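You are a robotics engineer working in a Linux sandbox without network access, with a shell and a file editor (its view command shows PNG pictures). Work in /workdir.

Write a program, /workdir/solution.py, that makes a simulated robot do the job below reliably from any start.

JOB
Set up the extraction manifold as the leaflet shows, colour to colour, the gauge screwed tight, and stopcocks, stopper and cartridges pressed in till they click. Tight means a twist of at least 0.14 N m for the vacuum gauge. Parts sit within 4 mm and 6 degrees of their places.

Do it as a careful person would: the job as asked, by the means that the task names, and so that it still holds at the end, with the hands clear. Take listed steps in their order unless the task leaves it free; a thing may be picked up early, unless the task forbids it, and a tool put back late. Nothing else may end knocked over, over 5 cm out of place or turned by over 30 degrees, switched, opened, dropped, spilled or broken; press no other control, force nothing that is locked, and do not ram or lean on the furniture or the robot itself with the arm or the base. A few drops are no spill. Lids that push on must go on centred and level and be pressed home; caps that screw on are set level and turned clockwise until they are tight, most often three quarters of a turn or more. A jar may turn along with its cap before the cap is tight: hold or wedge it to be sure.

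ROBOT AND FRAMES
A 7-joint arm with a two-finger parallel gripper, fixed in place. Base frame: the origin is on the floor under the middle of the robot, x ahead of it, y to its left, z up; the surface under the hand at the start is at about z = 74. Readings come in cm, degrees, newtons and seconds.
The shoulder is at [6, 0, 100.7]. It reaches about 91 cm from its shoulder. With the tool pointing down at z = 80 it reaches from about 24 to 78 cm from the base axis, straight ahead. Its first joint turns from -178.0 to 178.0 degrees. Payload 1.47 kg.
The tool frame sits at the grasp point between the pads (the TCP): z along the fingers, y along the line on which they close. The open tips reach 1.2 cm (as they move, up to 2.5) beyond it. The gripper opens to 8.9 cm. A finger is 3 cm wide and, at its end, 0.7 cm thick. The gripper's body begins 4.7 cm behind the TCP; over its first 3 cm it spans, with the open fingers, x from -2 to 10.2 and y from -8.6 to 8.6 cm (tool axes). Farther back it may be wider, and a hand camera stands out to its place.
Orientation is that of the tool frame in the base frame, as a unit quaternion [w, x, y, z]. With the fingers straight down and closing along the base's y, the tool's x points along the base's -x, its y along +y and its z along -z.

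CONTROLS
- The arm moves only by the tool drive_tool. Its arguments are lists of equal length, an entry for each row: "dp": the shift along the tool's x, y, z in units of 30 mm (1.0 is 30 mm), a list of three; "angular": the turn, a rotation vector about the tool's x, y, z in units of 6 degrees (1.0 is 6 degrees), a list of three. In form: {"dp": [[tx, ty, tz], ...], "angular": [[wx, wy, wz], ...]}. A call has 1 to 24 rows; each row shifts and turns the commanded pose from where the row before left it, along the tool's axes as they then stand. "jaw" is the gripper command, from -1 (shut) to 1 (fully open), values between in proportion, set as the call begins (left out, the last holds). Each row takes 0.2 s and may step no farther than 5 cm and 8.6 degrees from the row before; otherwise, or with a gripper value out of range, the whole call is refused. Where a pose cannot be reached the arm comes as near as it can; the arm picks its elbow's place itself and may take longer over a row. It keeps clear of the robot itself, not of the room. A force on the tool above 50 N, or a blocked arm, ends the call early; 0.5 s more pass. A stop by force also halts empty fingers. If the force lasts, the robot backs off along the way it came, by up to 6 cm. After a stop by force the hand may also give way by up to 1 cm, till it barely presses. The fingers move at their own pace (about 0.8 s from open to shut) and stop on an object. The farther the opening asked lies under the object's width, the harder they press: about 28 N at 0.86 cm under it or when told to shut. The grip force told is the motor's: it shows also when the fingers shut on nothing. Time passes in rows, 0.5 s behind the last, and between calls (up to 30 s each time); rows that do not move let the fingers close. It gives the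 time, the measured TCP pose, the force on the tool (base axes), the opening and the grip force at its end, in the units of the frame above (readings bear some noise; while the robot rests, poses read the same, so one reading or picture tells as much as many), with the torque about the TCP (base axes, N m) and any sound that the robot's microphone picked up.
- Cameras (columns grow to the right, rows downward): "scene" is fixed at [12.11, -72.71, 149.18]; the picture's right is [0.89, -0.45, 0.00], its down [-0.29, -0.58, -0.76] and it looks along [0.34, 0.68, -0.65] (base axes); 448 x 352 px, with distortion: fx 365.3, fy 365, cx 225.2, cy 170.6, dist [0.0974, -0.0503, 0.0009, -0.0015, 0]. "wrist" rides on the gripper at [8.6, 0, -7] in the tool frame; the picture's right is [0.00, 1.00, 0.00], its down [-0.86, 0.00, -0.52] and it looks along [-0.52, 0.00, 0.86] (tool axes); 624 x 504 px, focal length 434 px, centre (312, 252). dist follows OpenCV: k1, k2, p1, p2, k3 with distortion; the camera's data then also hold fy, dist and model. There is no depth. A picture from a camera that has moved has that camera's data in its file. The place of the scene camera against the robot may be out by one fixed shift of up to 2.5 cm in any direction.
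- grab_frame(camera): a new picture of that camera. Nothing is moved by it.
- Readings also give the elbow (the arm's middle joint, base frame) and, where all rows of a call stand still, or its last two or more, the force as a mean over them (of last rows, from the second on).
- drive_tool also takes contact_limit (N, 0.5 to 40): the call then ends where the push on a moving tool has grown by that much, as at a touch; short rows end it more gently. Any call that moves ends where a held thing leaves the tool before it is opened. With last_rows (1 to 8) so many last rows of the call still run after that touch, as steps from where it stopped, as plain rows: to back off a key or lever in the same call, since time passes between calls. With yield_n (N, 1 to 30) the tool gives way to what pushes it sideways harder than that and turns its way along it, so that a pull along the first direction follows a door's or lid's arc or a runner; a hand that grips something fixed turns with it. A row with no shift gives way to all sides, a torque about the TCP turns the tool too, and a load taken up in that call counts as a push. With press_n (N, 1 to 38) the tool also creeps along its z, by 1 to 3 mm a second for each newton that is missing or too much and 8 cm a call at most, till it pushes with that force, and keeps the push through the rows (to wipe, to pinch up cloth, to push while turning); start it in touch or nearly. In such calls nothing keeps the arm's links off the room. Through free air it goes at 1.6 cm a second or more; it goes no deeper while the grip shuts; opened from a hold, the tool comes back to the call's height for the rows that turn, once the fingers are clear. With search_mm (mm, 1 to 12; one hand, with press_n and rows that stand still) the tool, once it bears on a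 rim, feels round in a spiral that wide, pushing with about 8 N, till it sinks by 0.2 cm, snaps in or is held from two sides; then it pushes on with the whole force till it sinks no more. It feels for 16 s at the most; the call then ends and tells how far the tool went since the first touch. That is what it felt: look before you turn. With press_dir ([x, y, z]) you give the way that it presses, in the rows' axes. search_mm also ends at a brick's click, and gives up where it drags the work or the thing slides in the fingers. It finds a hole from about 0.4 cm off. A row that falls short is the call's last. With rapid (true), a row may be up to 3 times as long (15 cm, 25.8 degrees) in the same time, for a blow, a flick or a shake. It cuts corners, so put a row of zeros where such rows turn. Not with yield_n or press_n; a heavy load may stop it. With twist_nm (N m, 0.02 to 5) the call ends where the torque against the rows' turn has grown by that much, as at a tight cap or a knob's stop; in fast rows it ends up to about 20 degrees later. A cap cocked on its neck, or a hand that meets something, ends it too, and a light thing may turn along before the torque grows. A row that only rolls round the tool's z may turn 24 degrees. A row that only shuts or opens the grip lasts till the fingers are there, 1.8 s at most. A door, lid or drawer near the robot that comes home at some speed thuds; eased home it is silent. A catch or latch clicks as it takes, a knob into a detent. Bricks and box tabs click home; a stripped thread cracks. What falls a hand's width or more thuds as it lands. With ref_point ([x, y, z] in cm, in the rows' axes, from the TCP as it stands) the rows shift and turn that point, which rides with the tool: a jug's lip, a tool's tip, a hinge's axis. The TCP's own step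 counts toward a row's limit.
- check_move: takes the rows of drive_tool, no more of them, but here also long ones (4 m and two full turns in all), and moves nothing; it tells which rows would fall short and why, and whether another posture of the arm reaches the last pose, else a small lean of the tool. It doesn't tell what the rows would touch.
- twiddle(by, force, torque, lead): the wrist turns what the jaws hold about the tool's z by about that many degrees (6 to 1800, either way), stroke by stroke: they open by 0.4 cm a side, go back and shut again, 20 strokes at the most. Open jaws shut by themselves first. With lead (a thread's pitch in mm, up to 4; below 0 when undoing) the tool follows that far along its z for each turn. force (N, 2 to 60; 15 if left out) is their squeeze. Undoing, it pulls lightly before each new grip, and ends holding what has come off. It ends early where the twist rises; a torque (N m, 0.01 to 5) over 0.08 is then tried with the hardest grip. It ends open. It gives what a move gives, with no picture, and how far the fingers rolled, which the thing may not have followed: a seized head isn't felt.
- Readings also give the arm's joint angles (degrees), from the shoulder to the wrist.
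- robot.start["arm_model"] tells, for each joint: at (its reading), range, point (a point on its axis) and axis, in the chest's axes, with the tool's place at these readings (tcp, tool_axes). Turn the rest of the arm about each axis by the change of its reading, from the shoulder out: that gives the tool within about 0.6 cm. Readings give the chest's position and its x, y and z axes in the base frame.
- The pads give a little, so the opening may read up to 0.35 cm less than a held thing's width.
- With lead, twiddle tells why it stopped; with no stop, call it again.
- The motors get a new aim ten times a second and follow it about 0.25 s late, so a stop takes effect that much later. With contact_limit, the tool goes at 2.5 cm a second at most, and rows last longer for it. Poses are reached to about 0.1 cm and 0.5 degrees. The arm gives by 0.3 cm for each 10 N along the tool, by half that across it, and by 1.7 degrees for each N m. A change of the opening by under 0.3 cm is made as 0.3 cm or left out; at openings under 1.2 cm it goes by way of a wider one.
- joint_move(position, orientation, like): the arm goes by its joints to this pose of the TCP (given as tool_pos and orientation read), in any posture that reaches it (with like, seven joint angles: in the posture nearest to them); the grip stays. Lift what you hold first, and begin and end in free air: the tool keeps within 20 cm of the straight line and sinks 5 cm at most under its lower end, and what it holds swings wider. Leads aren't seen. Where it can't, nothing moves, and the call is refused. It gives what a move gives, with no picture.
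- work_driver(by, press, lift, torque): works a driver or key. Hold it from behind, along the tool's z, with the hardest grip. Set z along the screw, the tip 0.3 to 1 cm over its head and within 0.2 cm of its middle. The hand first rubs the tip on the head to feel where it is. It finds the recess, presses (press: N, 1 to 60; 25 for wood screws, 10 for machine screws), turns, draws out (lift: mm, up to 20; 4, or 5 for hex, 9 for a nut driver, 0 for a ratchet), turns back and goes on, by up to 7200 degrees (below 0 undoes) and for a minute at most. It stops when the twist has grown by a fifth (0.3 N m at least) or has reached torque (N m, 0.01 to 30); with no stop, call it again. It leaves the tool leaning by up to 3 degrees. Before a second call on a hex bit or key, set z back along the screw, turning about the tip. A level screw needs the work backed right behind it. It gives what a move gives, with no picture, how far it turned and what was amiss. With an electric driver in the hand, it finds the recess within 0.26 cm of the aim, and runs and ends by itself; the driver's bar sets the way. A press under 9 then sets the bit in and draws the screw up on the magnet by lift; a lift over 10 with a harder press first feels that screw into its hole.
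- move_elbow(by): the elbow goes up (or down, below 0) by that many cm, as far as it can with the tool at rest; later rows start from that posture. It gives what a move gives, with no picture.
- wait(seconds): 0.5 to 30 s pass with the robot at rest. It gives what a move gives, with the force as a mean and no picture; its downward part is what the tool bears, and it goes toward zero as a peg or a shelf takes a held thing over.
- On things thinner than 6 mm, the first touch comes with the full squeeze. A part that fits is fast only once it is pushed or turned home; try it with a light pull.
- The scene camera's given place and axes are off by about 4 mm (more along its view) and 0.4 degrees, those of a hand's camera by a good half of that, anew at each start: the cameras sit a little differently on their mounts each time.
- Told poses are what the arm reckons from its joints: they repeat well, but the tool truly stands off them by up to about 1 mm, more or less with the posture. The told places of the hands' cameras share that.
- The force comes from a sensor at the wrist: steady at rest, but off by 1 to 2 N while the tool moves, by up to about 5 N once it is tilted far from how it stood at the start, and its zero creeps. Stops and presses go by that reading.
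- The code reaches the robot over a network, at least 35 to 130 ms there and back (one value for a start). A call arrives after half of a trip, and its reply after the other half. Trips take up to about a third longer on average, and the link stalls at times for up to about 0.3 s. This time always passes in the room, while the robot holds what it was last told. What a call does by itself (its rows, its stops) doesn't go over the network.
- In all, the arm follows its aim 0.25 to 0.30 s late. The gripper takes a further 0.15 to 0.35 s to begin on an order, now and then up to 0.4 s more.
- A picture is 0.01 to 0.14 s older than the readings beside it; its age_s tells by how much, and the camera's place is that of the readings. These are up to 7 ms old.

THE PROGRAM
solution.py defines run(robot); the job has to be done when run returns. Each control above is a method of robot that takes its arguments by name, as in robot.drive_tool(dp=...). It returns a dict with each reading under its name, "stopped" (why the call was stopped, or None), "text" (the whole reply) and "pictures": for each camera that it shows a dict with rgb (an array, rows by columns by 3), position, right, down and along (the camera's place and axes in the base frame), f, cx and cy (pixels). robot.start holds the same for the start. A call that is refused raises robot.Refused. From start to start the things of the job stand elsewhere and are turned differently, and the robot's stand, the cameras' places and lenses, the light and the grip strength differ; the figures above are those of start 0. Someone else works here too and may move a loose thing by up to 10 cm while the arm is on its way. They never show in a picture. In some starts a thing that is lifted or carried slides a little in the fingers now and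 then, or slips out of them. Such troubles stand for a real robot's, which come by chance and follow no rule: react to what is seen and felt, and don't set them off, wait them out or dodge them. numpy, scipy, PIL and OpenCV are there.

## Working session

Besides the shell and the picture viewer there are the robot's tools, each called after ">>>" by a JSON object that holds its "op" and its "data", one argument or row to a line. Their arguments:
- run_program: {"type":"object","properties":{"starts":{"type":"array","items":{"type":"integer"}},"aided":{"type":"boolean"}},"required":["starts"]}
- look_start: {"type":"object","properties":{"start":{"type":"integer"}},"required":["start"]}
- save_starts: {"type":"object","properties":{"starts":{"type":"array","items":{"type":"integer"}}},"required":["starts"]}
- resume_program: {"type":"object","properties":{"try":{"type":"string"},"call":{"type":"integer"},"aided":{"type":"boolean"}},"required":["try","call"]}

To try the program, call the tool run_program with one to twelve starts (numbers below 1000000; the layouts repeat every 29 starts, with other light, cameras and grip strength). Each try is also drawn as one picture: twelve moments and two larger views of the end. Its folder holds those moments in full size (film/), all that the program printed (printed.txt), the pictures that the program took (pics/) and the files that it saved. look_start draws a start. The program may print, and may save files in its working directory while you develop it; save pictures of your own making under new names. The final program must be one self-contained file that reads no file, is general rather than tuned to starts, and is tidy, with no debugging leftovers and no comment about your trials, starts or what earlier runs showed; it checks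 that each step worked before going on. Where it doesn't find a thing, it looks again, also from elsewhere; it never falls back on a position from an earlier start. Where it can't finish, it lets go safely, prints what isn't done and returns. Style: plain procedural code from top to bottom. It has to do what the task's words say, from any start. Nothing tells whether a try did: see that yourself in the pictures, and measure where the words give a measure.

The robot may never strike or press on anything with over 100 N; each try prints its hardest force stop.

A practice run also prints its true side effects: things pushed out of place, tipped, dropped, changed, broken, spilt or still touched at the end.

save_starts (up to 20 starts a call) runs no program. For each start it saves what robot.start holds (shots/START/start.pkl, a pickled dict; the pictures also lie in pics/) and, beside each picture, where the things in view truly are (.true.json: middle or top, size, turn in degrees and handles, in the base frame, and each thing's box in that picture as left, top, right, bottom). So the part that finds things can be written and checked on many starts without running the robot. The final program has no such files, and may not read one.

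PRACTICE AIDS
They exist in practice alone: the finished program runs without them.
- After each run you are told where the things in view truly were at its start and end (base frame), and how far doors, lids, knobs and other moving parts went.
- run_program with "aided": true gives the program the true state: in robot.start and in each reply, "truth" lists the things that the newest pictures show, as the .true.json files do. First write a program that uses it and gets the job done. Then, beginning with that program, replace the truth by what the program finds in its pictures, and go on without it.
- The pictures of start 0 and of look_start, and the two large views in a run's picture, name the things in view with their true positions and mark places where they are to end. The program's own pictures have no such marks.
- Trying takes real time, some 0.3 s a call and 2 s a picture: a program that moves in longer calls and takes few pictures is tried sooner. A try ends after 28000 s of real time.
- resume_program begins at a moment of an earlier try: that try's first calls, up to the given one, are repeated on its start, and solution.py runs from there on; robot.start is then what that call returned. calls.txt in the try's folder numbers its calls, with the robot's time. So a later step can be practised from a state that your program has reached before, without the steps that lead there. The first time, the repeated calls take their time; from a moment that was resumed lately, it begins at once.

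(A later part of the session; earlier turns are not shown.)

```bash
cd /workdir; cat src/a_base.py src/f_planning.py
```

```text
"""Set up the extraction manifold: gauge, rack, tubes, lid, stopper, stopcocks, cartridges.

Lengths are in cm, angles in degrees, poses are 4x4 matrices in the base frame.
"""
import itertools
import pickle, time  #DBG

import cv2
import numpy as np
from scipy.ndimage import gaussian_filter1d, map_coordinates

TABLE = 74.0
MAST = np.array([-12.0, 16.0])    # the post on the robot's own stand
X, Y, Z = np.eye(3)

STATE = {}    # the robot, its last reading, what it holds, the camera's corrections
ARM = {}      # the arm's model, its ease (at 0 it may fold up tightly) and the berth that the fingers keep
THINGS = {}   # name -> pose, as last seen
ON = {}       # name -> the thing that it stands in or on, unless that is the table
DONE = set()  # names of the parts that are in their final places


# ---------------------------------------------------------------- geometry

def unit(v):
    return v / np.maximum(np.linalg.norm(v, axis=-1, keepdims=True), 1e-9)


def way(angle):
    """Level unit vector that points along this heading."""
    return np.array([np.cos(np.radians(angle)), np.sin(np.radians(angle)), 0.0])


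def heading(v):
    return np.degrees(np.arctan2(v[1], v[0]))


def wrap(angle):
    return (angle + 180.0) % 360.0 - 180.0


def frame(rotation=np.eye(3), origin=(0, 0, 0)):
    pose = np.eye(4)
    pose[:3, :3], pose[:3, 3] = rotation, origin
    return pose


def turn(axis, angle):
    return frame(cv2.Rodrigues(np.radians(angle) * np.asarray(axis, float))[0])


def shift(v):
    return frame(origin=v)


def inverse(pose):
    return frame(pose[:3, :3].T, -pose[:3, :3].T @ pose[:3, 3])


def apply(pose, points):
    return np.asarray(points, float) @ pose[:3, :3].T + pose[:3, 3]


def turn_between(a, b):
    """Rotation vector from pose a to pose b, in a's axes and in degrees."""
    return np.degrees(cv2.Rodrigues(a[:3, :3].T @ b[:3, :3])[0].ravel())


def apart(a, b):
    return np.linalg.norm(a[:3, 3] - b[:3, 3])


def level(origin, angle):
    """Upright pose whose x axis points along this heading."""
    return shift(origin) @ turn(Z, angle)


def turned(pose, pivot, angle):
    """The pose turned about the vertical through a point of its own."""
    point = apply(pose, pivot)
    return level(point, angle) @ shift(-point) @ pose


def hand(angle, pitch=0.0, roll=0.0):
    """Tool orientation: camera side along this heading; pitch leans the fingers that way."""
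    return turn(Z, angle) @ turn(X, 180 + roll) @ turn(Y, pitch)


def bearing(point):
    """Heading and distance of a point from the arm's first axis."""
    v = point[:2] - ARM["points"][0, :2]
    return heading(v), np.hypot(*v)


# ---------------------------------------------------------------- kinematics

def load_arm(start):
    model = start["arm_model"]
    chest = frame(np.array(start["chest axes"]).T, start["chest position"])
    axes = unit(np.array(model["axis"]) @ chest[:3, :3].T)
    cross = np.array([np.cross(np.eye(3), axis) for axis in axes])
    ARM.update(zero=np.radians(model["at"]), limits=np.radians(model["range"]),
               points=apply(chest, model["point"]), axes=axes, cross=cross, cross2=cross @ cross,
               tool=chest @ frame(np.array(model["tool_axes"]).T, model["tcp"]), ease=1, berth=0.15)


def forward(joints):
    """Tool pose, and a point on and the direction of each joint's axis."""
    change = (joints - ARM["zero"])[:, None, None]
    turns = np.eye(3) + np.sin(change) * ARM["cross"] + (1 - np.cos(change)) * ARM["cross2"]
    rotation, offset = np.eye(3), np.zeros(3)
    points, axes = np.empty((7, 3)), np.empty((7, 3))
    for i in range(7):
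        points[i] = rotation @ ARM["points"][i] + offset
        axes[i] = rotation @ ARM["axes"][i]
        rotation = rotation @ turns[i]
        offset = points[i] - rotation @ ARM["points"][i]
    return frame(rotation, offset) @ ARM["tool"], points, axes


def mast_room(joints):
    """The room that elbow and forearm leave round the mast."""
    points = forward(joints)[1]
    return np.min(np.linalg.norm(np.linspace(points[3], points[5], 6)[:, :2] - MAST, axis=1) - (15, 12, 12, 12, 12, 12))


def solve(pose, joints):
    """Joint angles near these that reach the pose with the elbow up, or None."""
    margin = np.radians([8, 8, 8, 5, 4 + 8 * ARM["ease"], 8, 3 + 15 * ARM["ease"]])
    low, high = ARM["limits"][:, 0] + margin, ARM["limits"][:, 1] - margin
    low[3], high[0] = np.radians([6 + 18 * ARM["ease"], 100])
    for i in range(36):
        tool, points, axes = forward(joints)
        error = np.r_[(pose[:3, 3] - tool[:3, 3]) / 30,
                      cv2.Rodrigues(pose[:3, :3] @ tool[:3, :3].T)[0].ravel()]
        jacobian = np.vstack([np.cross(axes, tool[:3, 3] - points).T / 30, axes.T])
        back = jacobian.T @ np.linalg.inv(jacobian @ jacobian.T + 1e-4 * np.eye(6))
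        pull = np.zeros(7)
        pull[2] = -0.7 * joints[2] * (i < 24)
        step = back @ (error - jacobian @ pull) + pull
        if np.abs(step).max() < 4e-3:
            break
        joints = np.clip(joints + step * min(1.0, 0.5 / np.abs(step).max()), low, high)
    return joints if np.linalg.norm(error) < 5e-3 and abs(joints[2]) < 0.5 and mast_room(joints) > 0 else None


def posture(pose):
    """The plain elbow-up posture for a pose, or None where it is out of reach."""
    wrist = apply(pose, [0, 0, -25])
    nearest = 15 + 6 * ARM["ease"]
    if not 1.2 * nearest < np.linalg.norm(wrist - ARM["points"][1]) < 74 or bearing(wrist)[1] < nearest:
        return None
    angle = bearing(wrist)[0]
    roll = wrap(angle - heading(pose[:3, 0] + pose[:3, 2] * pose[2, 0]))
    found = [solve(pose, np.radians([angle, 10, 0, 85, 0, 70, np.clip(roll, -150, 150)]))]
    if pose[:3, 2] @ way(angle) > 0.2:
        found.append(solve(pose, np.radians([angle, 30, 0, 120, 0, -50, np.clip(roll, -90, 90)])))
        if abs(roll) > 90 and ARM["ease"] <= 0:
            found += [solve(pose, np.radians([angle, 0, 0, 150, twist, 30, 0])) for twist in (-150, 150)]
    found = [joints for joints in found if joints is not None]
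    return min(found, key=lambda joints: abs(joints[4]) + 0.6 * abs(joints[6]), default=None)


def tool_pose():
    w, *v = unit(np.array(STATE["reading"]["orientation"], float))
    cross = np.cross(np.eye(3), v)
    return frame(np.eye(3) + 2 * w * cross + 2 * cross @ cross, STATE["reading"]["tool_pos"])


def joint_angles():
    return np.radians(STATE["reading"]["joint angles"])


def quaternion(pose):
    vector = cv2.Rodrigues(pose[:3, :3].copy())[0].ravel()
    half = np.linalg.norm(vector) / 2
    return [float(np.cos(half))] + (unit(vector) * np.sin(half)).tolist()



# ---------------------------------------------------------------- choosing how to hold and where to put

# How far the fingers come down a standing part and along a lying one; their pitches and offsets on a standing one.
FROM_ABOVE = {"tube": 2.0, "gauge": 1.9, "stopcock": 0.7, "stopper": 1.3, "cartridge": 4.05}
FROM_BEHIND = {"tube": 2.5, "gauge": 1.4, "stopcock": 0.4, "stopper": 0.45, "cartridge": 2.9}
SLANTS = {"tube": list(itertools.product((0, 10, 20, -10), (0, 0.5, -0.5))),
          "gauge": [(0, 0), (20, 0), (40, 0), (-20, 0)], "stopcock": [(0, 0)], "stopper": [(0, 0)],
          "cartridge": [(-30, 2.15), (-38, 1.75), (-45, 1.4)]}    # these keep beside its flange
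FINS = {"rack": (11.3, 4.0, 2.8, 2.8), "lid": (6.6, 4.4, 1.25, 2.2)}    # height, length, grip on faces and on ends
LOOSE = 0.9    # how far the jaws open to let go


def depth_in(name, base):
    return SEATS[kind_of(name), kind_of(base)][1] if base else 0.0


def holding(point, orientation, width, cost, fitting):
    """A hold that has the fingers' lowest part at this point. A fitting one lets the part be put in its seat."""
    corner = 1.6 * np.sign(np.round(orientation[2, 0], 2))
    return dict(tool=shift(point) @ orientation @ shift((corner, 0, -fingertip(width))),
                width=width, cost=cost, fitting=fitting)


def holds(name):
    """The ways to take a thing as it now rests, in the frame of its site, the plainest first."""
    kind, pose = kind_of(name), THINGS[name]
    if kind in FINS:
        top, length, on_faces, on_ends = FINS[kind]
        return [holding(Z * (top - grip), hand(angle + side, pitch), width, cost + abs(pitch) / 15, True)
                for pitch in (0, 12, 24, 36, 48, -12, -24) for side in (0, 180)
                for angle, width, grip, cost in ((90, 1.2, on_faces, 0), (0, length, on_ends, 2))]
    radius, body, length = PARTS[kind]
    if not lying(pose):
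        pitch_0, aside_0 = SLANTS[kind][0]
        point = apply(inverse(site(pose)) @ pose, -Z * FROM_ABOVE[kind])
        return [holding(point + way(angle) * aside, hand(angle, pitch), 2 * radius,
                        abs(pitch - pitch_0) / 5 + abs(aside - aside_0) / 2
                        + abs(wrap(angle - 180)) / 10 * (kind == "stopcock"), True)
                for pitch, aside in SLANTS[kind] for angle in range(0, 360, 15)]
    low = -Z * (LYING[kind][0] - max(0.1, radius - 1) - 0.1 * (pose[2, 3] > TABLE + 2.5))
    found = [holding(X * FROM_BEHIND[kind] + low, hand(0, pitch), 2 * radius, abs(pitch - 60) / 5, True)
             for pitch in ((60, 52, 66, 45) if body > 4 else (60, 66, 54))]
    across = 2.05 if kind == "stopcock" and abs(pose[2, 0]) < 0.6 else 2 * radius
    waist = {"stopcock": 2.0, "cartridge": 3.6}.get(kind, body / 2)
    for angle, pitch in itertools.product(range(0, 360, 15), (0, 10, 20, 40, 55, -10, -20, -27, -35)):
        sine, cosine = np.abs(way(angle)[1::-1])
        endwise = length * sine + across * cosine < (across + 3.2 * sine) / max(cosine, 0.01)
        width = length * sine + across * cosine if endwise else (across + 3.2 * sine) / cosine
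        cost = abs(pitch) / 20 + 12 * sine * cosine + 3 * endwise
        insets = (0, 1.1, -1.1) if pitch == 0 else (0.2 * np.sign(pitch), 11 / pitch, 21 / pitch)
        alongs = (0,) if endwise or body < 3 else (0, 1, -1) if body < 4 else (0, 1.2, -1.2, 2.2, -2.2)
        found += [holding(X * (length / 2 if endwise else waist + along) + low - inset * way(angle), hand(angle, pitch),
                          width, cost + abs(along) + abs(inset), False)
                  for inset in insets for along in alongs if width < 8]
    return found


def effort(boxes, pose, gap, away):
    """How awkward it is for the hand to be at this pose and to draw away from it; infinite if it cannot."""
    room = np.inf
    for share in (0, 1, 0.5, 0.2):
        room = min(room, clearance(boxes, shift(away * share) @ pose, gap, low=True))
        if room < -0.05:
            return np.inf
    *_, twist, bend, roll = np.degrees(posture(pose))
    strain = (abs(twist) + abs(roll)) / 120 + np.clip((35 - bend) / 20, 0, 2)
    return 3 * max(0, 0.6 - room) + 0.5 * max(0, 2 - room) + strain


def rate(boxes, pose, hold):
    """The hold on a thing at this pose, with the opening and the way in that suit it best, and its whole cost."""
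    tool, best = site(pose) @ hold["tool"], dict(hold, cost=np.inf)
    if clearance(boxes, tool, hold["width"] + 0.6, low=True) < -0.05:
        return best
    failures = sum(apart(tool, old) < 0.8 and np.linalg.norm(turn_between(tool, old)) < 5 for old in STATE["failed"])
    for slant, (play, extra) in itertools.product((0, 1, 9), ((1.4, 0), (0.9, 1), (0.6, 2))):
        cost = hold["cost"] + 5 * failures + extra + min(slant, 2)
        if best["cost"] > cost + 1:
            away, opening = 5 * unit(Z - slant * tool[:3, 2]), min(hold["width"] + play, WIDE)
            cost += effort(boxes, tool, opening, away)
            if cost < best["cost"]:
                best = dict(hold, cost=cost, opening=opening, away=away)
    return best


def rank(boxes, pose, options, margin):
    """The holds that come within this margin of the best, rated and in order."""
    rated, least = [], np.inf
    for hold in sorted(options, key=lambda hold: hold["cost"]):
        if hold["cost"] < least + margin:
            rated.append(rate(boxes, pose, hold))
            least = min(least, rated[-1]["cost"])
    return sorted(rated, key=lambda hold: hold["cost"])


def best_seat(name, grip, width, base):
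    """The seat in this base that is easiest to reach with this grip: its cost and its pose there."""
    upright_only = base == home_of(name) and kind_of(name) in ("gauge", "stopcock")
    if base not in THINGS or (kind_of(name), kind_of(base)) not in SEATS or upright_only and grip[2, 2] > -0.99:
        return np.inf, None
    boxes, away, best = surroundings(name), Z * (depth_in(name, base) + 4), (np.inf, None)
    for seat in seats(name, base):
        cost = effort(boxes, THINGS[base] @ seat @ inverse(grip), width + LOOSE, away)
        if base == "stopcock stand" and cost < best[0]:    # it is to be taken again with its knob to the camera
            again = holding(-Z * FROM_ABOVE["stopcock"], hand(180), 1.2, 0, True)["tool"]
            cost += min(effort(boxes, THINGS[base] @ seat @ again, 2.6, 5 * Z), 8)
        best = min(best, (cost, seat), key=lambda one: one[0])
    return best


def haul(boxes, start, ends):
    """What it costs to carry a load from a place to each of others: by how far and how high it has to go."""
    ways = np.linspace(start * (1, 1, 0) + Z * TABLE, ends, 10).reshape(-1, 3)
    blocked = [(distances(boxes, ways + Z * height) < 2.5) | (distances(boxes, ways + Z * (height + 9)) < 10)
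               for height in (6, 10, 14, 18)]
    return np.linalg.norm((ends - start)[:, :2], axis=1) / 25 + np.reshape(blocked, (4, 10, -1)).any(1).sum(0)


def best_spot(name, grip, width, rest, next_hold):
    """A free place on the table for a thing that rested like this, where the next hold on it comes easy."""
    boxes, load, best = surroundings(name), load_points(name), (np.inf, None)
    centre = corners(BOXES[kind_of(name)][0]).mean(0)
    here = apply(rest, centre) * (1, 1, 0)
    if lying(rest):
        here[2] = at_rest(name, rest)[2, 3] - LYING[kind_of(name)][0] - TABLE
    places = STATE["spots"] * (1, 1, 0)
    stops = [here] + [THINGS["stopcock stand"][:3, 3]] * (kind_of(name) == "stopcock")
    hauls = sum(haul(boxes, stop, STATE["spots"]) for stop in stops)
    costs = (hauls - hauls.min() + np.maximum(0, 5 - distances(boxes, STATE["spots"] + Z)) / 2
             + 4 * sum(np.linalg.norm((places - old)[:, :2], axis=1) < 5 for old in STATE["tried"]))
    for first, spot in sorted(zip(costs, places), key=lambda one: one[0])[:150]:
        for spin in range(0, 360, 30):
            pose = level(spot, bearing(spot)[0] + spin - heading(site(rest)[:3, 0])) @ shift(-here) @ rest
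            if first + 1 < best[0] and distances(boxes, apply(pose, load)).min() > 1.5:
                cost = first + effort(boxes, site(pose) @ next_hold["tool"], next_hold["width"] + 1.4, 5 * Z)
                if cost < best[0]:
                    cost += effort(boxes, pose @ inverse(grip), width + LOOSE, 5 * Z)
                    best = min(best, (cost, pose), key=lambda one: one[0])
    return best


def best_move(name, aside):
    """The cost of the best hold on a thing, that hold, the base to take it to and its pose there."""
    pose, options = THINGS[name], holds(name)
    boxes = surroundings(name) if kind_of(name) in PARTS else surroundings()
    fitting = rank(boxes, pose, [hold for hold in options if hold["fitting"]], 6)
    best, home = (np.inf, None, None, None), home_of(name)
    stand = [(4, f"{kind_of(name)} stand")] * (kind_of(name) != "cartridge")
    for detour, base in [(0, home), *stand, (10 + 3 * len(STATE["tried"]), None)]:
        stays = base == ON.get(name, "") and (base != home or kind_of(name) == "stopcock")
        if best[0] < detour or stays or base is None and name in ON or base and aside:
            continue
        ranked = fitting if base or kind_of(name) in FINS else rank(
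            boxes, pose, [hold for hold in options if not hold["fitting"]], 0)
        for tried, hold in enumerate(ranked):
            if detour + hold["cost"] >= best[0] or best[0] < np.inf and tried > (12 if base else 1):
                break
            grip = inverse(site(pose) @ hold["tool"]) @ pose
            cost, seat = (best_seat(name, grip, hold["width"], base) if base
                          else best_spot(name, grip, hold["width"], pose, options[0]))
            best = min(best, (detour + hold["cost"] + cost, hold, base, seat), key=lambda one: one[0])
    return best


def plan(name, aside=False):
    """The next move of a thing, or one that only sets it aside: hold, base (None for the table) and pose there."""
    for ease, berth in ((1, 0.15), (0, 0.15), (0, -0.25)):
        ARM.update(ease=ease, berth=berth)
        cost, hold, base, seat = best_move(name, aside)
        if cost < np.inf:
            note(f"plan {name} -> {base} cost {cost:.1f} ease {ease} berth {berth} hold {hold['cost']:.1f} w{hold['width']:.1f} pitch {np.degrees(np.arcsin(hold['tool'][2, 0])):.0f} head {heading(hold['tool'][:3, 0]):.0f} seat {seat[:3, 3].round(1)} {heading(site(seat)[:3, 0]):.0f}")  #DBG
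            ARM["ease"] -= 0.2    # leeway for the small corrections that come on the way
            return hold, base, seat
    return None


def neighbours(name):
    """The other parts that lie close to a thing, the nearest first."""
    around = apply(THINGS[name], load_points(name))
    gaps = {other: distances(stack([(pose, BOXES[kind_of(other)][0])]), around).min()
            for other, pose in THINGS.items() if other != name and lying(pose)}
    return [other for other in sorted(gaps, key=gaps.get) if gaps[other] < 5]
```

```bash
cd /workdir; cat src/b_things.py
```

```text
# ---------------------------------------------------------------- the things
# Things that stand have their origin on the table, x toward the gauge's end and y to the back.
# Small parts have it in the middle of their top, with z up and x toward a stopcock's handle.

HUES = {"red": 4, "yellow": 42, "green": 135, "blue": 226, "purple": 274}
PLACES = {"red": -8.5, "yellow": -5.5, "green": -2.5, "blue": 2.5, "purple": 5.5, "black": 8.5}
GAUGE_PORT = np.array([17.23, 0.0, 7.85])
HOLES = {"tube stand": (3.4 * np.arange(-2, 3), 4.0, 0.9),          # places along x, height, radius
         "cartridge stand": (3.6 * np.arange(-2, 3), 3.5, 0.875),
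         "stopcock stand": (3.2 * np.arange(-2.5, 3), 1.6, 0.28),
         "gauge stand": (np.zeros(1), 1.9, 0.55)}
PARTS = {"stopcock": (0.6, 3.0, 3.8), "stopper": (0.6, 1.9, 2.7),    # radius, body's length, whole length
         "cartridge": (0.78, 6.4, 7.4), "tube": (0.8, 9.0, 10.0), "gauge": (2.05, 2.65, 4.8)}
CLICKING = ("stopper", "stopcock", "cartridge")
LYING = {"stopcock": (0.6, 0), "stopper": (0.6, 0), "cartridge": (1.05, 2.7),    # the top's height, the axis' dip
         "tube": (0.8, 0), "gauge": (2.05, 0)}
SEATS = {  # (part, base): how high the part's origin sits over the base's, and how deep the part goes in
    ("brass", "tank"): (0, 0), ("gauge", "brass"): (11.6, 1.05), ("gauge", "gauge stand"): (5.6, 1.1),
    ("rack", "tank"): (0.8, 12.0), ("lid", "tank"): (10.0, 2.8),
    ("tube", "rack"): (10.5, 5.7), ("tube", "tube stand"): (10.5, 3.5),
    ("stopper", "lid"): (6.9, 0.8), ("stopper", "stopcock stand"): (3.48, 0.8),
    ("cartridge", "stopcock"): (6.6, 0.8), ("cartridge", "cartridge stand"): (7.9, 3.0),
    ("stopcock", "lid"): (8.0, 0.8), ("stopcock", "stopcock stand"): (4.58, 0.8)}
BOXES = {  # x from, x to, y from, y to, z from, z to
    "tank": [(-11.7, 11.7, -4.75, 4.75, 0, 0.8),
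             (-11.7, 11.7, -4.75, -4.15, 0, 12.8), (-11.7, 11.7, 4.15, 4.75, 0, 12.8),
             (-11.7, -11.1, -4.75, 4.75, 0, 12.8), (11.1, 11.7, -4.75, 4.75, 0, 12.8)],
    "brass": [(16.25, 18.2, -0.98, 0.98, 4.4, 7.85), (11.7, 17, -0.7, 0.7, 5.1, 6.5), (16.8, 17.7, 0, 4.1, 5.2, 6.2)],
    "table's end": [(0, 50, -30, 99, 0, 24)],
    "rack": [(-10.8, 10.8, -3.8, 3.8, 0, 6.2), (-0.6, 0.6, -2, 2, 6.2, 11.3)],
    "lid": [(-12.25, 12.25, -5.25, 5.25, 0, 4), (-9.2, 9.2, -0.65, 0.65, 4, 5),
            (-0.6, 0.6, -2.2, 2.2, 4, 6.6)],
    "leaflet": [(-21, 21, 2.4 * i, 19.3, 0, 6.7 * (i + 1)) for i in range(4)],
    "tube stand": [(-9.3, 9.3, -2.5, 2.5, 0, 4)],
    "cartridge stand": [(-9.9, 9.9, -2.7, 2.7, 0, 3.5)],
    "stopcock stand": [(-10.9, 10.9, -2.9, 2.9, 0, 1.6)],
    "gauge stand": [(-2.85, 2.85, -2.85, 2.85, 0, 1.9)],
    "stopcock": [(-0.6, 0.6, -0.6, 0.6, -3.8, 0), (-0.8, 1.2, -0.35, 0.35, -2.5, -0.9)],
    "stopper": [(-0.6, 0.6, -0.6, 0.6, -2.7, 0)],
    "cartridge": [(-0.8, 0.8, -0.8, 0.8, -7.4, 0), (-1.05, 1.05, -1.05, 1.05, -0.25, 0)],
    "tube": [(-0.8, 0.8, -0.8, 0.8, -10, 0)],
    "gauge": [(-2.05, 2.05, -2.05, 2.05, -2.65, 0), (-0.7, 0.7, -0.7, 0.7, -4.8, -2.65)]}
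MOVED = 13.0    # how far from its last place a loose thing is looked for
LIGHT = np.ones(3) / 3
ACROSS = np.array([[0, 0, -1.0], [1, 0, 0], [0, -1, 0]])    # a lying part's axes, its tip along x


def kind_of(name):
    first, _, rest = name.partition(" ")
    return rest if first in HUES else name


def colour_of(name):
    first = name.split()[0]
    return first if first in HUES else "black"


def tint(colour):
    """Weights on red, green and blue that answer to this colour and not to grey."""
    if colour == "black":
        return -LIGHT
    rgb = cv2.cvtColor(np.float32([[[HUES[colour], 1, 1]]]), cv2.COLOR_HSV2RGB)[0, 0]
    return unit(rgb - rgb.mean())


def spots(xs, ys, zs):
    return np.array(list(itertools.product(np.atleast_1d(xs), np.atleast_1d(ys), np.atleast_1d(zs))), float)


def corners(box):
    return spots(box[:2], box[2:4], box[4:])


def circle(x, z, radius, count=8):
    return np.array([way(angle) * radius + (x, 0, z) for angle in np.arange(count) * 360 / count])


def lying(pose):
    return abs(pose[2, 2]) < 0.7


def site(pose):
    """The level frame at a thing's origin; where it lies, x points to its tip."""
    return level(pose[:3, 3], heading(-pose[:3, 2] if lying(pose) else pose[:3, 0]))


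def floors(point=None, overhang=0.0):
    """The heights of the table and of the flat tops on which a part may lie; or of those under this point."""
    tops = [(THINGS[name], BOXES[name][0]) for name in ("lid", "rack", *HOLES) if name in THINGS]
    return [TABLE] + [pose[2, 3] + box[5] for pose, box in tops
                      if point is None or (np.abs(apply(inverse(pose), point)[:2]) - overhang < box[1:4:2]).all()]


def laid(kind):
    """A lying part's pose over its floor, the tip along x."""
    return shift(Z * LYING[kind][0]) @ turn(Y, LYING[kind][1]) @ frame(ACROSS)


def home_of(name):
    """The thing on which a part belongs in the end."""
    return {"gauge": "brass", "rack": "tank", "lid": "tank", "tube": "rack", "stopper": "lid", "stopcock": "lid",
            "cartridge": f"{colour_of(name)} stopcock"}[kind_of(name)]


def sockets_for(name):
    """The things in which a part can sit."""
    return [base for base, pose in THINGS.items() if (kind_of(name), kind_of(base)) in SEATS and not lying(pose)]


def at_rest(name, pose):
    """The nearest pose in which a thing can truly rest: level, and at the height of what bears it."""
    kind, own = kind_of(name), np.eye(4)
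    heights = [floor + PARTS[kind][2] for floor in floors(pose[:3, 3]) if name not in ON] if kind in PARTS else [TABLE]
    heights += [THINGS[base][2, 3] + SEATS[kind, kind_of(base)][0] for base in sockets_for(name)]
    if kind in PARTS and lying(pose):
        own, heights = laid(kind) @ turn(Z, heading((inverse(site(pose) @ laid(kind)) @ pose)[:3, 0])), floors()
    floor = min(heights, key=lambda height: abs(height + own[2, 3] - pose[2, 3]))
    return shift(Z * (floor - pose[2, 3])) @ site(pose) @ own


def seats(name, base):
    """The poses in which a part can sit in this base, in the base's frame."""
    kind = kind_of(name)
    if base in HOLES:
        taken = [(inverse(THINGS[base]) @ THINGS[rider])[0, 3] for rider in riders_of(base) if rider != name]
        places = [x for x in HOLES[base][0] if all(abs(x - other) > 1 for other in taken)]
    elif base in ("rack", "lid"):
        places = [PLACES[colour_of(name)]]
    else:
        places = [GAUGE_PORT[0] * (base == "brass")]
    spins = [0] if base == "tank" else [-90] if (kind, base) == ("stopcock", "lid") else range(0, 360, 15)
    return [level((x, 0, SEATS[kind, kind_of(base)][0]), spin) for x in places for spin in spins]


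def is_home(name):
    """Whether a part, as last seen, sits in its place."""
    base = home_of(name)
    return ON.get(name) == base and apart(THINGS[base] @ seats(name, base)[0], THINGS[name]) < 0.4


def mark_fallen(name, into_seat):
    """Note where a lost thing is to be looked for first: in a seat right under it, or on the floor there."""
    kind, pose = kind_of(name), THINGS[name]
    ON.pop(name, None)
    DONE.discard(name)
    for base in sockets_for(name) * into_seat:
        for seat in seats(name, base):
            if np.linalg.norm((THINGS[base] @ seat - pose)[:2, 3]) < 1.2:
                ON[name], THINGS[name] = base, level((THINGS[base] @ seat)[:3, 3], heading(pose[:3, 0]))
                return
    place = level((*pose[:2, 3], max(floors(pose[:3, 3])) if kind in PARTS else TABLE), heading(site(pose)[:3, 0]))
    THINGS[name] = place @ laid(kind) if kind in PARTS else place


def middle(name):
    return apply(THINGS[name], corners(BOXES[kind_of(name)][0]).mean(0))


def riders_of(name):
    return [one for rider, base in ON.items() if base == name for one in [rider] + riders_of(rider)]


def bases_of(name):
    return [ON[name]] + bases_of(ON[name]) if name in ON else []


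def root_of(name):
    return ([name] + bases_of(name))[-1]


def move_to(name, pose):
    """Note a thing's new pose; what stands on it goes along."""
    for rider in [rider for rider, base in ON.items() if base == name]:
        move_to(rider, pose @ inverse(THINGS[name]) @ THINGS[rider])
    THINGS[name] = pose


def beside(xs, inner, outer, z):
    """Pairs of points on both sides of a strip along x: those on it, and those off it."""
    return spots(xs, [-inner, inner], z), spots(xs, [-outer, outer], z)


def templates(name):
    """The ways a thing may look on the table, as (seed, tests, own pose in the template's frame).

    A seed is (layer, smallest and largest area of a blob in it, where that blob may be, leeway).
    A test is (colour, points on it), (colour, points on it, False) for points off it,
    or ("light", lighter points, darker points, ratio).
    """
    kind, colour = kind_of(name), colour_of(name)
    if kind == "stopcock":
        return [((colour, 1.5, 6.5, (0, 0, 0.6), 0.4),
                 [(colour, np.r_[spots([-1.25, -0.9], [-0.3, 0, 0.3], 0.7), spots([0, 1.25], [-0.35, 0.35], 0.7)]),
                  (colour, np.r_[spots([-2.1, 2.1], [-0.4, 0.4], 0.6), spots([-1, 0, 1], [-1.1, 1.1], 0.6)], False),
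                  ("light", spots([2.0, 2.0, 2.0], 0, 0.6), spots(2.0, [-0.7, 0.7, 0.9], 0.6), 1.25),
                  ("light", spots([1.9, 2.1], 0, 0.6), spots([-2.0, -2.3], 0, 0.6), 1.2),
                  ("plain", np.r_[spots([-2.3, 2.9], [-0.5, 0.5], 0.6), spots([-1.4, 1.9], [-1.1, 1.1], 0.6)])],
                 shift(-1.5 * X) @ laid(kind))]
    if kind == "cartridge":
        return [((colour, 1.5, 6.5, (0, 0, 1.0), 0.4),
                 [(colour, spots([-0.65, 0, 0.65], [-0.4, 0, 0.4], 1.2)),
                  (colour, np.r_[spots([-1.7, 1.7, 3.5], 0, 1.2), spots(0, [-1.4, 1.4], 0.9)], False),
                  ("light", *beside([3.0, 3.8], 0.35, 1.4, 0.9), 1.35),
                  ("light", *beside([-1.7], 0.3, 1.7, 1.1), 1.15),
                  ("light", spots(3.7, [-0.3, 0.3], 0.9), spots(-3.3, [-0.3, 0.3], 0.9), 1.35)],
                 shift(-2.0 * X) @ laid(kind))]
    if kind == "tube":
        return [((colour, 2.0, 7.0, (0, 0, 0.8), 0.4),
                 [(colour, spots([-0.8, 0, 0.8], [-0.4, 0, 0.4], 1.1)),
                  (colour, np.r_[spots([-1.8, 1.8], [-0.4, 0.4], 1.0), spots([-0.7, 0.7], [-1.3, 1.3], 0.8)], False)],
                 shift(-2.05 * X) @ laid(kind))]
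    if kind == "stopper":
        return [(("dark", 1.4, 5.0, (0.1, 0, 0.6), 0.4),
                 [("light", *beside([-0.6, 0, 0.6], 0.3, 1.2, 0.6)[::-1], 1.8),
                  ("light", spots([-1.6, 1.5, 1.5], 0, 0.6) + spots(0, [0, -0.7, 0.7], 0),
                   spots([-0.6, 0.6, 0.6], 0, 0.6), 1.8),
                  ("light", spots(1.45, [-0.65, 0.65], 0.6), spots(1.45, [0, 0], 0.6), 1.4),
                  ("plain", circle(0.2, 0.6, 2.0, 16))],
                 shift(-0.95 * X) @ laid(kind))]
    if kind == "gauge":
        return [(("white", 6.0, 14.0, (0, 0, 4.8), 0.4),
                 [("light", circle(0, 4.8, 1.25, 16), circle(0, 4.8, 2.02, 16), 1.7),
                  ("light", circle(0, 4.8, 1.25, 16), circle(0, 4.8, 2.8, 16), 1.25)],
                 shift((0, 0, 4.8))),
                (("yellow", 1.2, 5.0, (3.5, 0, 2.05), 0.6),
                 [("yellow", np.r_[spots(3.2, [-0.55, 0, 0.55], 2.3), spots([4.0, 4.5], 0, 2.1)]),
                  ("yellow", np.r_[spots([1.2, 5.7], 0, 2.05), spots(4.6, [-1.1, 1.1], 2.05)], False),
                  ("light", *beside([1.0, 1.6, 2.2], 1.6, 3.2, 2.05)[::-1], 1.3),
                  ("light", spots(0.3, [-0.6, 0, 0.6], 4.0), spots(1.4, [-0.6, 0, 0.6], 4.0), 1.3)],
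                 laid(kind))]
    if kind == "tank":
        return [(("yellow", 4.0, 25.0, (16.0, 0.5, 6.0), 1.2),
                 [("yellow", spots([13, 14, 15, 16], 0, 5.8)),
                  ("yellow", spots(17.23, [1.6, 2.4, 3.2], 5.7)),
                  ("yellow", np.r_[spots([14, 15], [-1.1, 1.1], 5.8), spots([16.2, 18.3], 3.2, 5.7)], False),
                  ("yellow", circle(17.23, 7.85, 0.72)),
                  ("light", circle(17.23, 7.85, 0.72), circle(17.23, 7.85, 0.2), 1.3)],
                 np.eye(4))]
    if kind in ("rack", "lid"):
        _, length, _, width, _, z = BOXES[kind][0]
        last, plate = circle(8.5, z, 1.15), circle(8.5, z, 1.7)
        return [(("red", 1.5, 7.0, (-8.5, 0, z), 0.5),
                 [(ring, circle(PLACES[ring], z, 1.12, 12)) for ring in ("purple", "yellow", "red")]
                 + [("light", *beside(np.linspace(-9, 9, 5), width - 1.2, width + 2.5, z), 1.2),
                    ("light", plate, last, 2.0) if kind == "lid" else ("light", last, plate * 1.0, 0.6)],
                 np.eye(4))]
    places, z, radius = HOLES[kind]
    _, length, _, width, _, _ = BOXES[kind][0]
    holes = spots(places, [0, 0], z)
    sunk = ("light", spots(places, [-radius - 0.6, radius + 0.6], z), holes, 1.5)
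    top = spots(np.linspace(0.6 - length, length - 0.6, 7), [0.6 - width, width - 0.6], z)
    around = spots(np.linspace(-length, length, 7), [-width - 0.7, width + 0.7], z)
    ends = spots([-length - 0.8, length + 0.8], [-1.5, 0, 1.5], z)
    block = ("blue", 50.0, 260.0, (0, 0, z - 0.7), 2.0), [("blue", top), ("blue", np.r_[around, ends], False)]
    if kind == "cartridge stand":
        return [(("dark", 1.0, 4.0, (0, 0, z), 0.3),
                 [sunk, ("light", spots([-7.2, 7.2], 1.6, z), spots([-7.2, 7.2], 0, z), 1.5), ("blue", top)],
                 np.eye(4)),
                (block[0], block[1] + [sunk], np.eye(4))]
    if kind == "stopcock stand":
        return [(("dark", 0.08, 0.7, (1.6, 0, z), 0.15),
                 [sunk, ("light", spots([-8, 8], 0.9, z), spots([-8, 8], 0, z), 1.5),
                  ("light", spots(places + 1.0, 0, z), spots(places, 0, z), 1.5), ("blue", top, False)],
                 np.eye(4))]
    if kind == "gauge stand":
        inside = np.r_[spots([-2.2, 2.2], [-2, 0, 2], z), spots([-2, 0, 2], [-2.2, 2.2], z)]
        outside = np.r_[spots([-4.3, 4.3], [-2, 0, 2], z), spots([-2, 0, 2], [-4.3, 4.3], z)]
        return [(("dark", 0.5, 1.6, (0, 0, z), 0.2),
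                 [("light", circle(0, z, 1.0), circle(0, z, 0.3), 1.6), ("light", outside, inside, 1.15),
                  ("blue", inside, False)], np.eye(4))]
    return [(*block, np.eye(4))]


def edges(name):
    """A thing's visible edges, as (form, place, sizes, weights that read higher on the inner side)."""
    kind, paint, here = kind_of(name), tint(colour_of(name)), np.eye(4)
    if kind == "stopcock":
        return [("rod", here, (-3.02, 0, 0.61), paint), ("pin", here, (-3.8, -3.1, 0.2), LIGHT),
                ("ring", here, (0.3,), -paint),
                ("rod", shift((0, 0, -1.95)) @ turn(Y, -90), (0.55, 0.78, 0.34), LIGHT - paint / 2),
                ("rod", shift((1.08, 0, 0)), (-2.52, -0.91, 0.15), LIGHT - paint / 2)]
    if kind == "stopper":
        return [("rod", here, (-1.89, 0, 0.6), paint), ("pin", here, (-2.7, -2.0, 0.19), paint)]
    if kind == "cartridge" and name == STATE["held"]:
        paint = paint - 0.4 * LIGHT * (colour_of(name) != "yellow")
        return [("arc", here, (0, -1.05, 1), LIGHT), ("arc", here, (0, 1.05, -1), LIGHT),
                ("arc", here, (-1.01, 0.79, 1), paint), ("arc", here, (-2.98, 0.79, -1), paint),
                ("arc", here, (-4.58, 0.785, 1), LIGHT), ("sides", here, (-6.1, -5.1, 0.785), LIGHT),
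                ("pin", here, (-7.4, -6.7, 0.2), LIGHT)]
    if kind == "cartridge":
        flange = [("ring", here, (1.05,), LIGHT), ("ring", here, (0.52,), -LIGHT)]
        return [("sleeve", here, (-2.98, -1.01, 0.79), paint), ("sides", here, (-6.1, -3.3, 0.785), LIGHT),
                ("pin", here, (-7.4, -6.7, 0.2), LIGHT)] + flange * (name in ON)
    if kind == "tube":
        return [("sleeve", here, (-3.18, -0.92, 0.82), paint - 0.7 * LIGHT * (colour_of(name) != "yellow"))]
    if kind == "gauge":
        return [("ring", here, (1.89,), LIGHT), ("sleeve", here, (-2.6, -0.66, 2.12), -LIGHT),
                ("rod", here, (-4.8, -3.8, 0.45), tint("yellow")), ("sides", here, (-3.6, -2.8, 0.82), tint("yellow"))]
    if kind == "brass":
        return [("ring", shift(GAUGE_PORT), (0.5,), -LIGHT),
                ("sides", shift(GAUGE_PORT), (-3.1, -0.1, 0.98), tint("yellow")),
                ("sides", shift((0, 0, 5.8)) @ turn(Y, 90), (12.8, 15.8, 0.57), tint("yellow")),
                ("sides", shift((GAUGE_PORT[0], 0, 5.7)) @ turn(X, -90), (1.3, 3.8, 0.38), tint("yellow"))]
    if kind == "tank":
        return edges("brass") + [("plate", shift((0, 0, 12.77)), (11.69, 4.72), -LIGHT)]
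    _, length, _, width, _, z = BOXES[kind][0]
    if kind == "rack":
        return [("ring", shift((PLACES[ring], 0, z)), (radius,), sign * tint(ring))
                for ring in HUES for radius, sign in ((1.39, 1), (0.875, -1))]
    if kind == "lid":
        return ([("ring", shift((x, 0, z)), (1.32,), tint(ring)) for ring, x in PLACES.items()]
                + [("ring", shift((x, 0, 5.0)), (0.21,), -LIGHT) for x in PLACES.values()])
    places, _, radius = HOLES[kind]
    plate = [("plate", shift((0, 0, z)), (length, width), tint("blue"))]
    holes = [("ring", shift((x, 0, z - 0.07)), (radius,), -LIGHT) for x in places]
    return {"tube stand": plate, "cartridge stand": plate + holes}.get(kind, holes)
```

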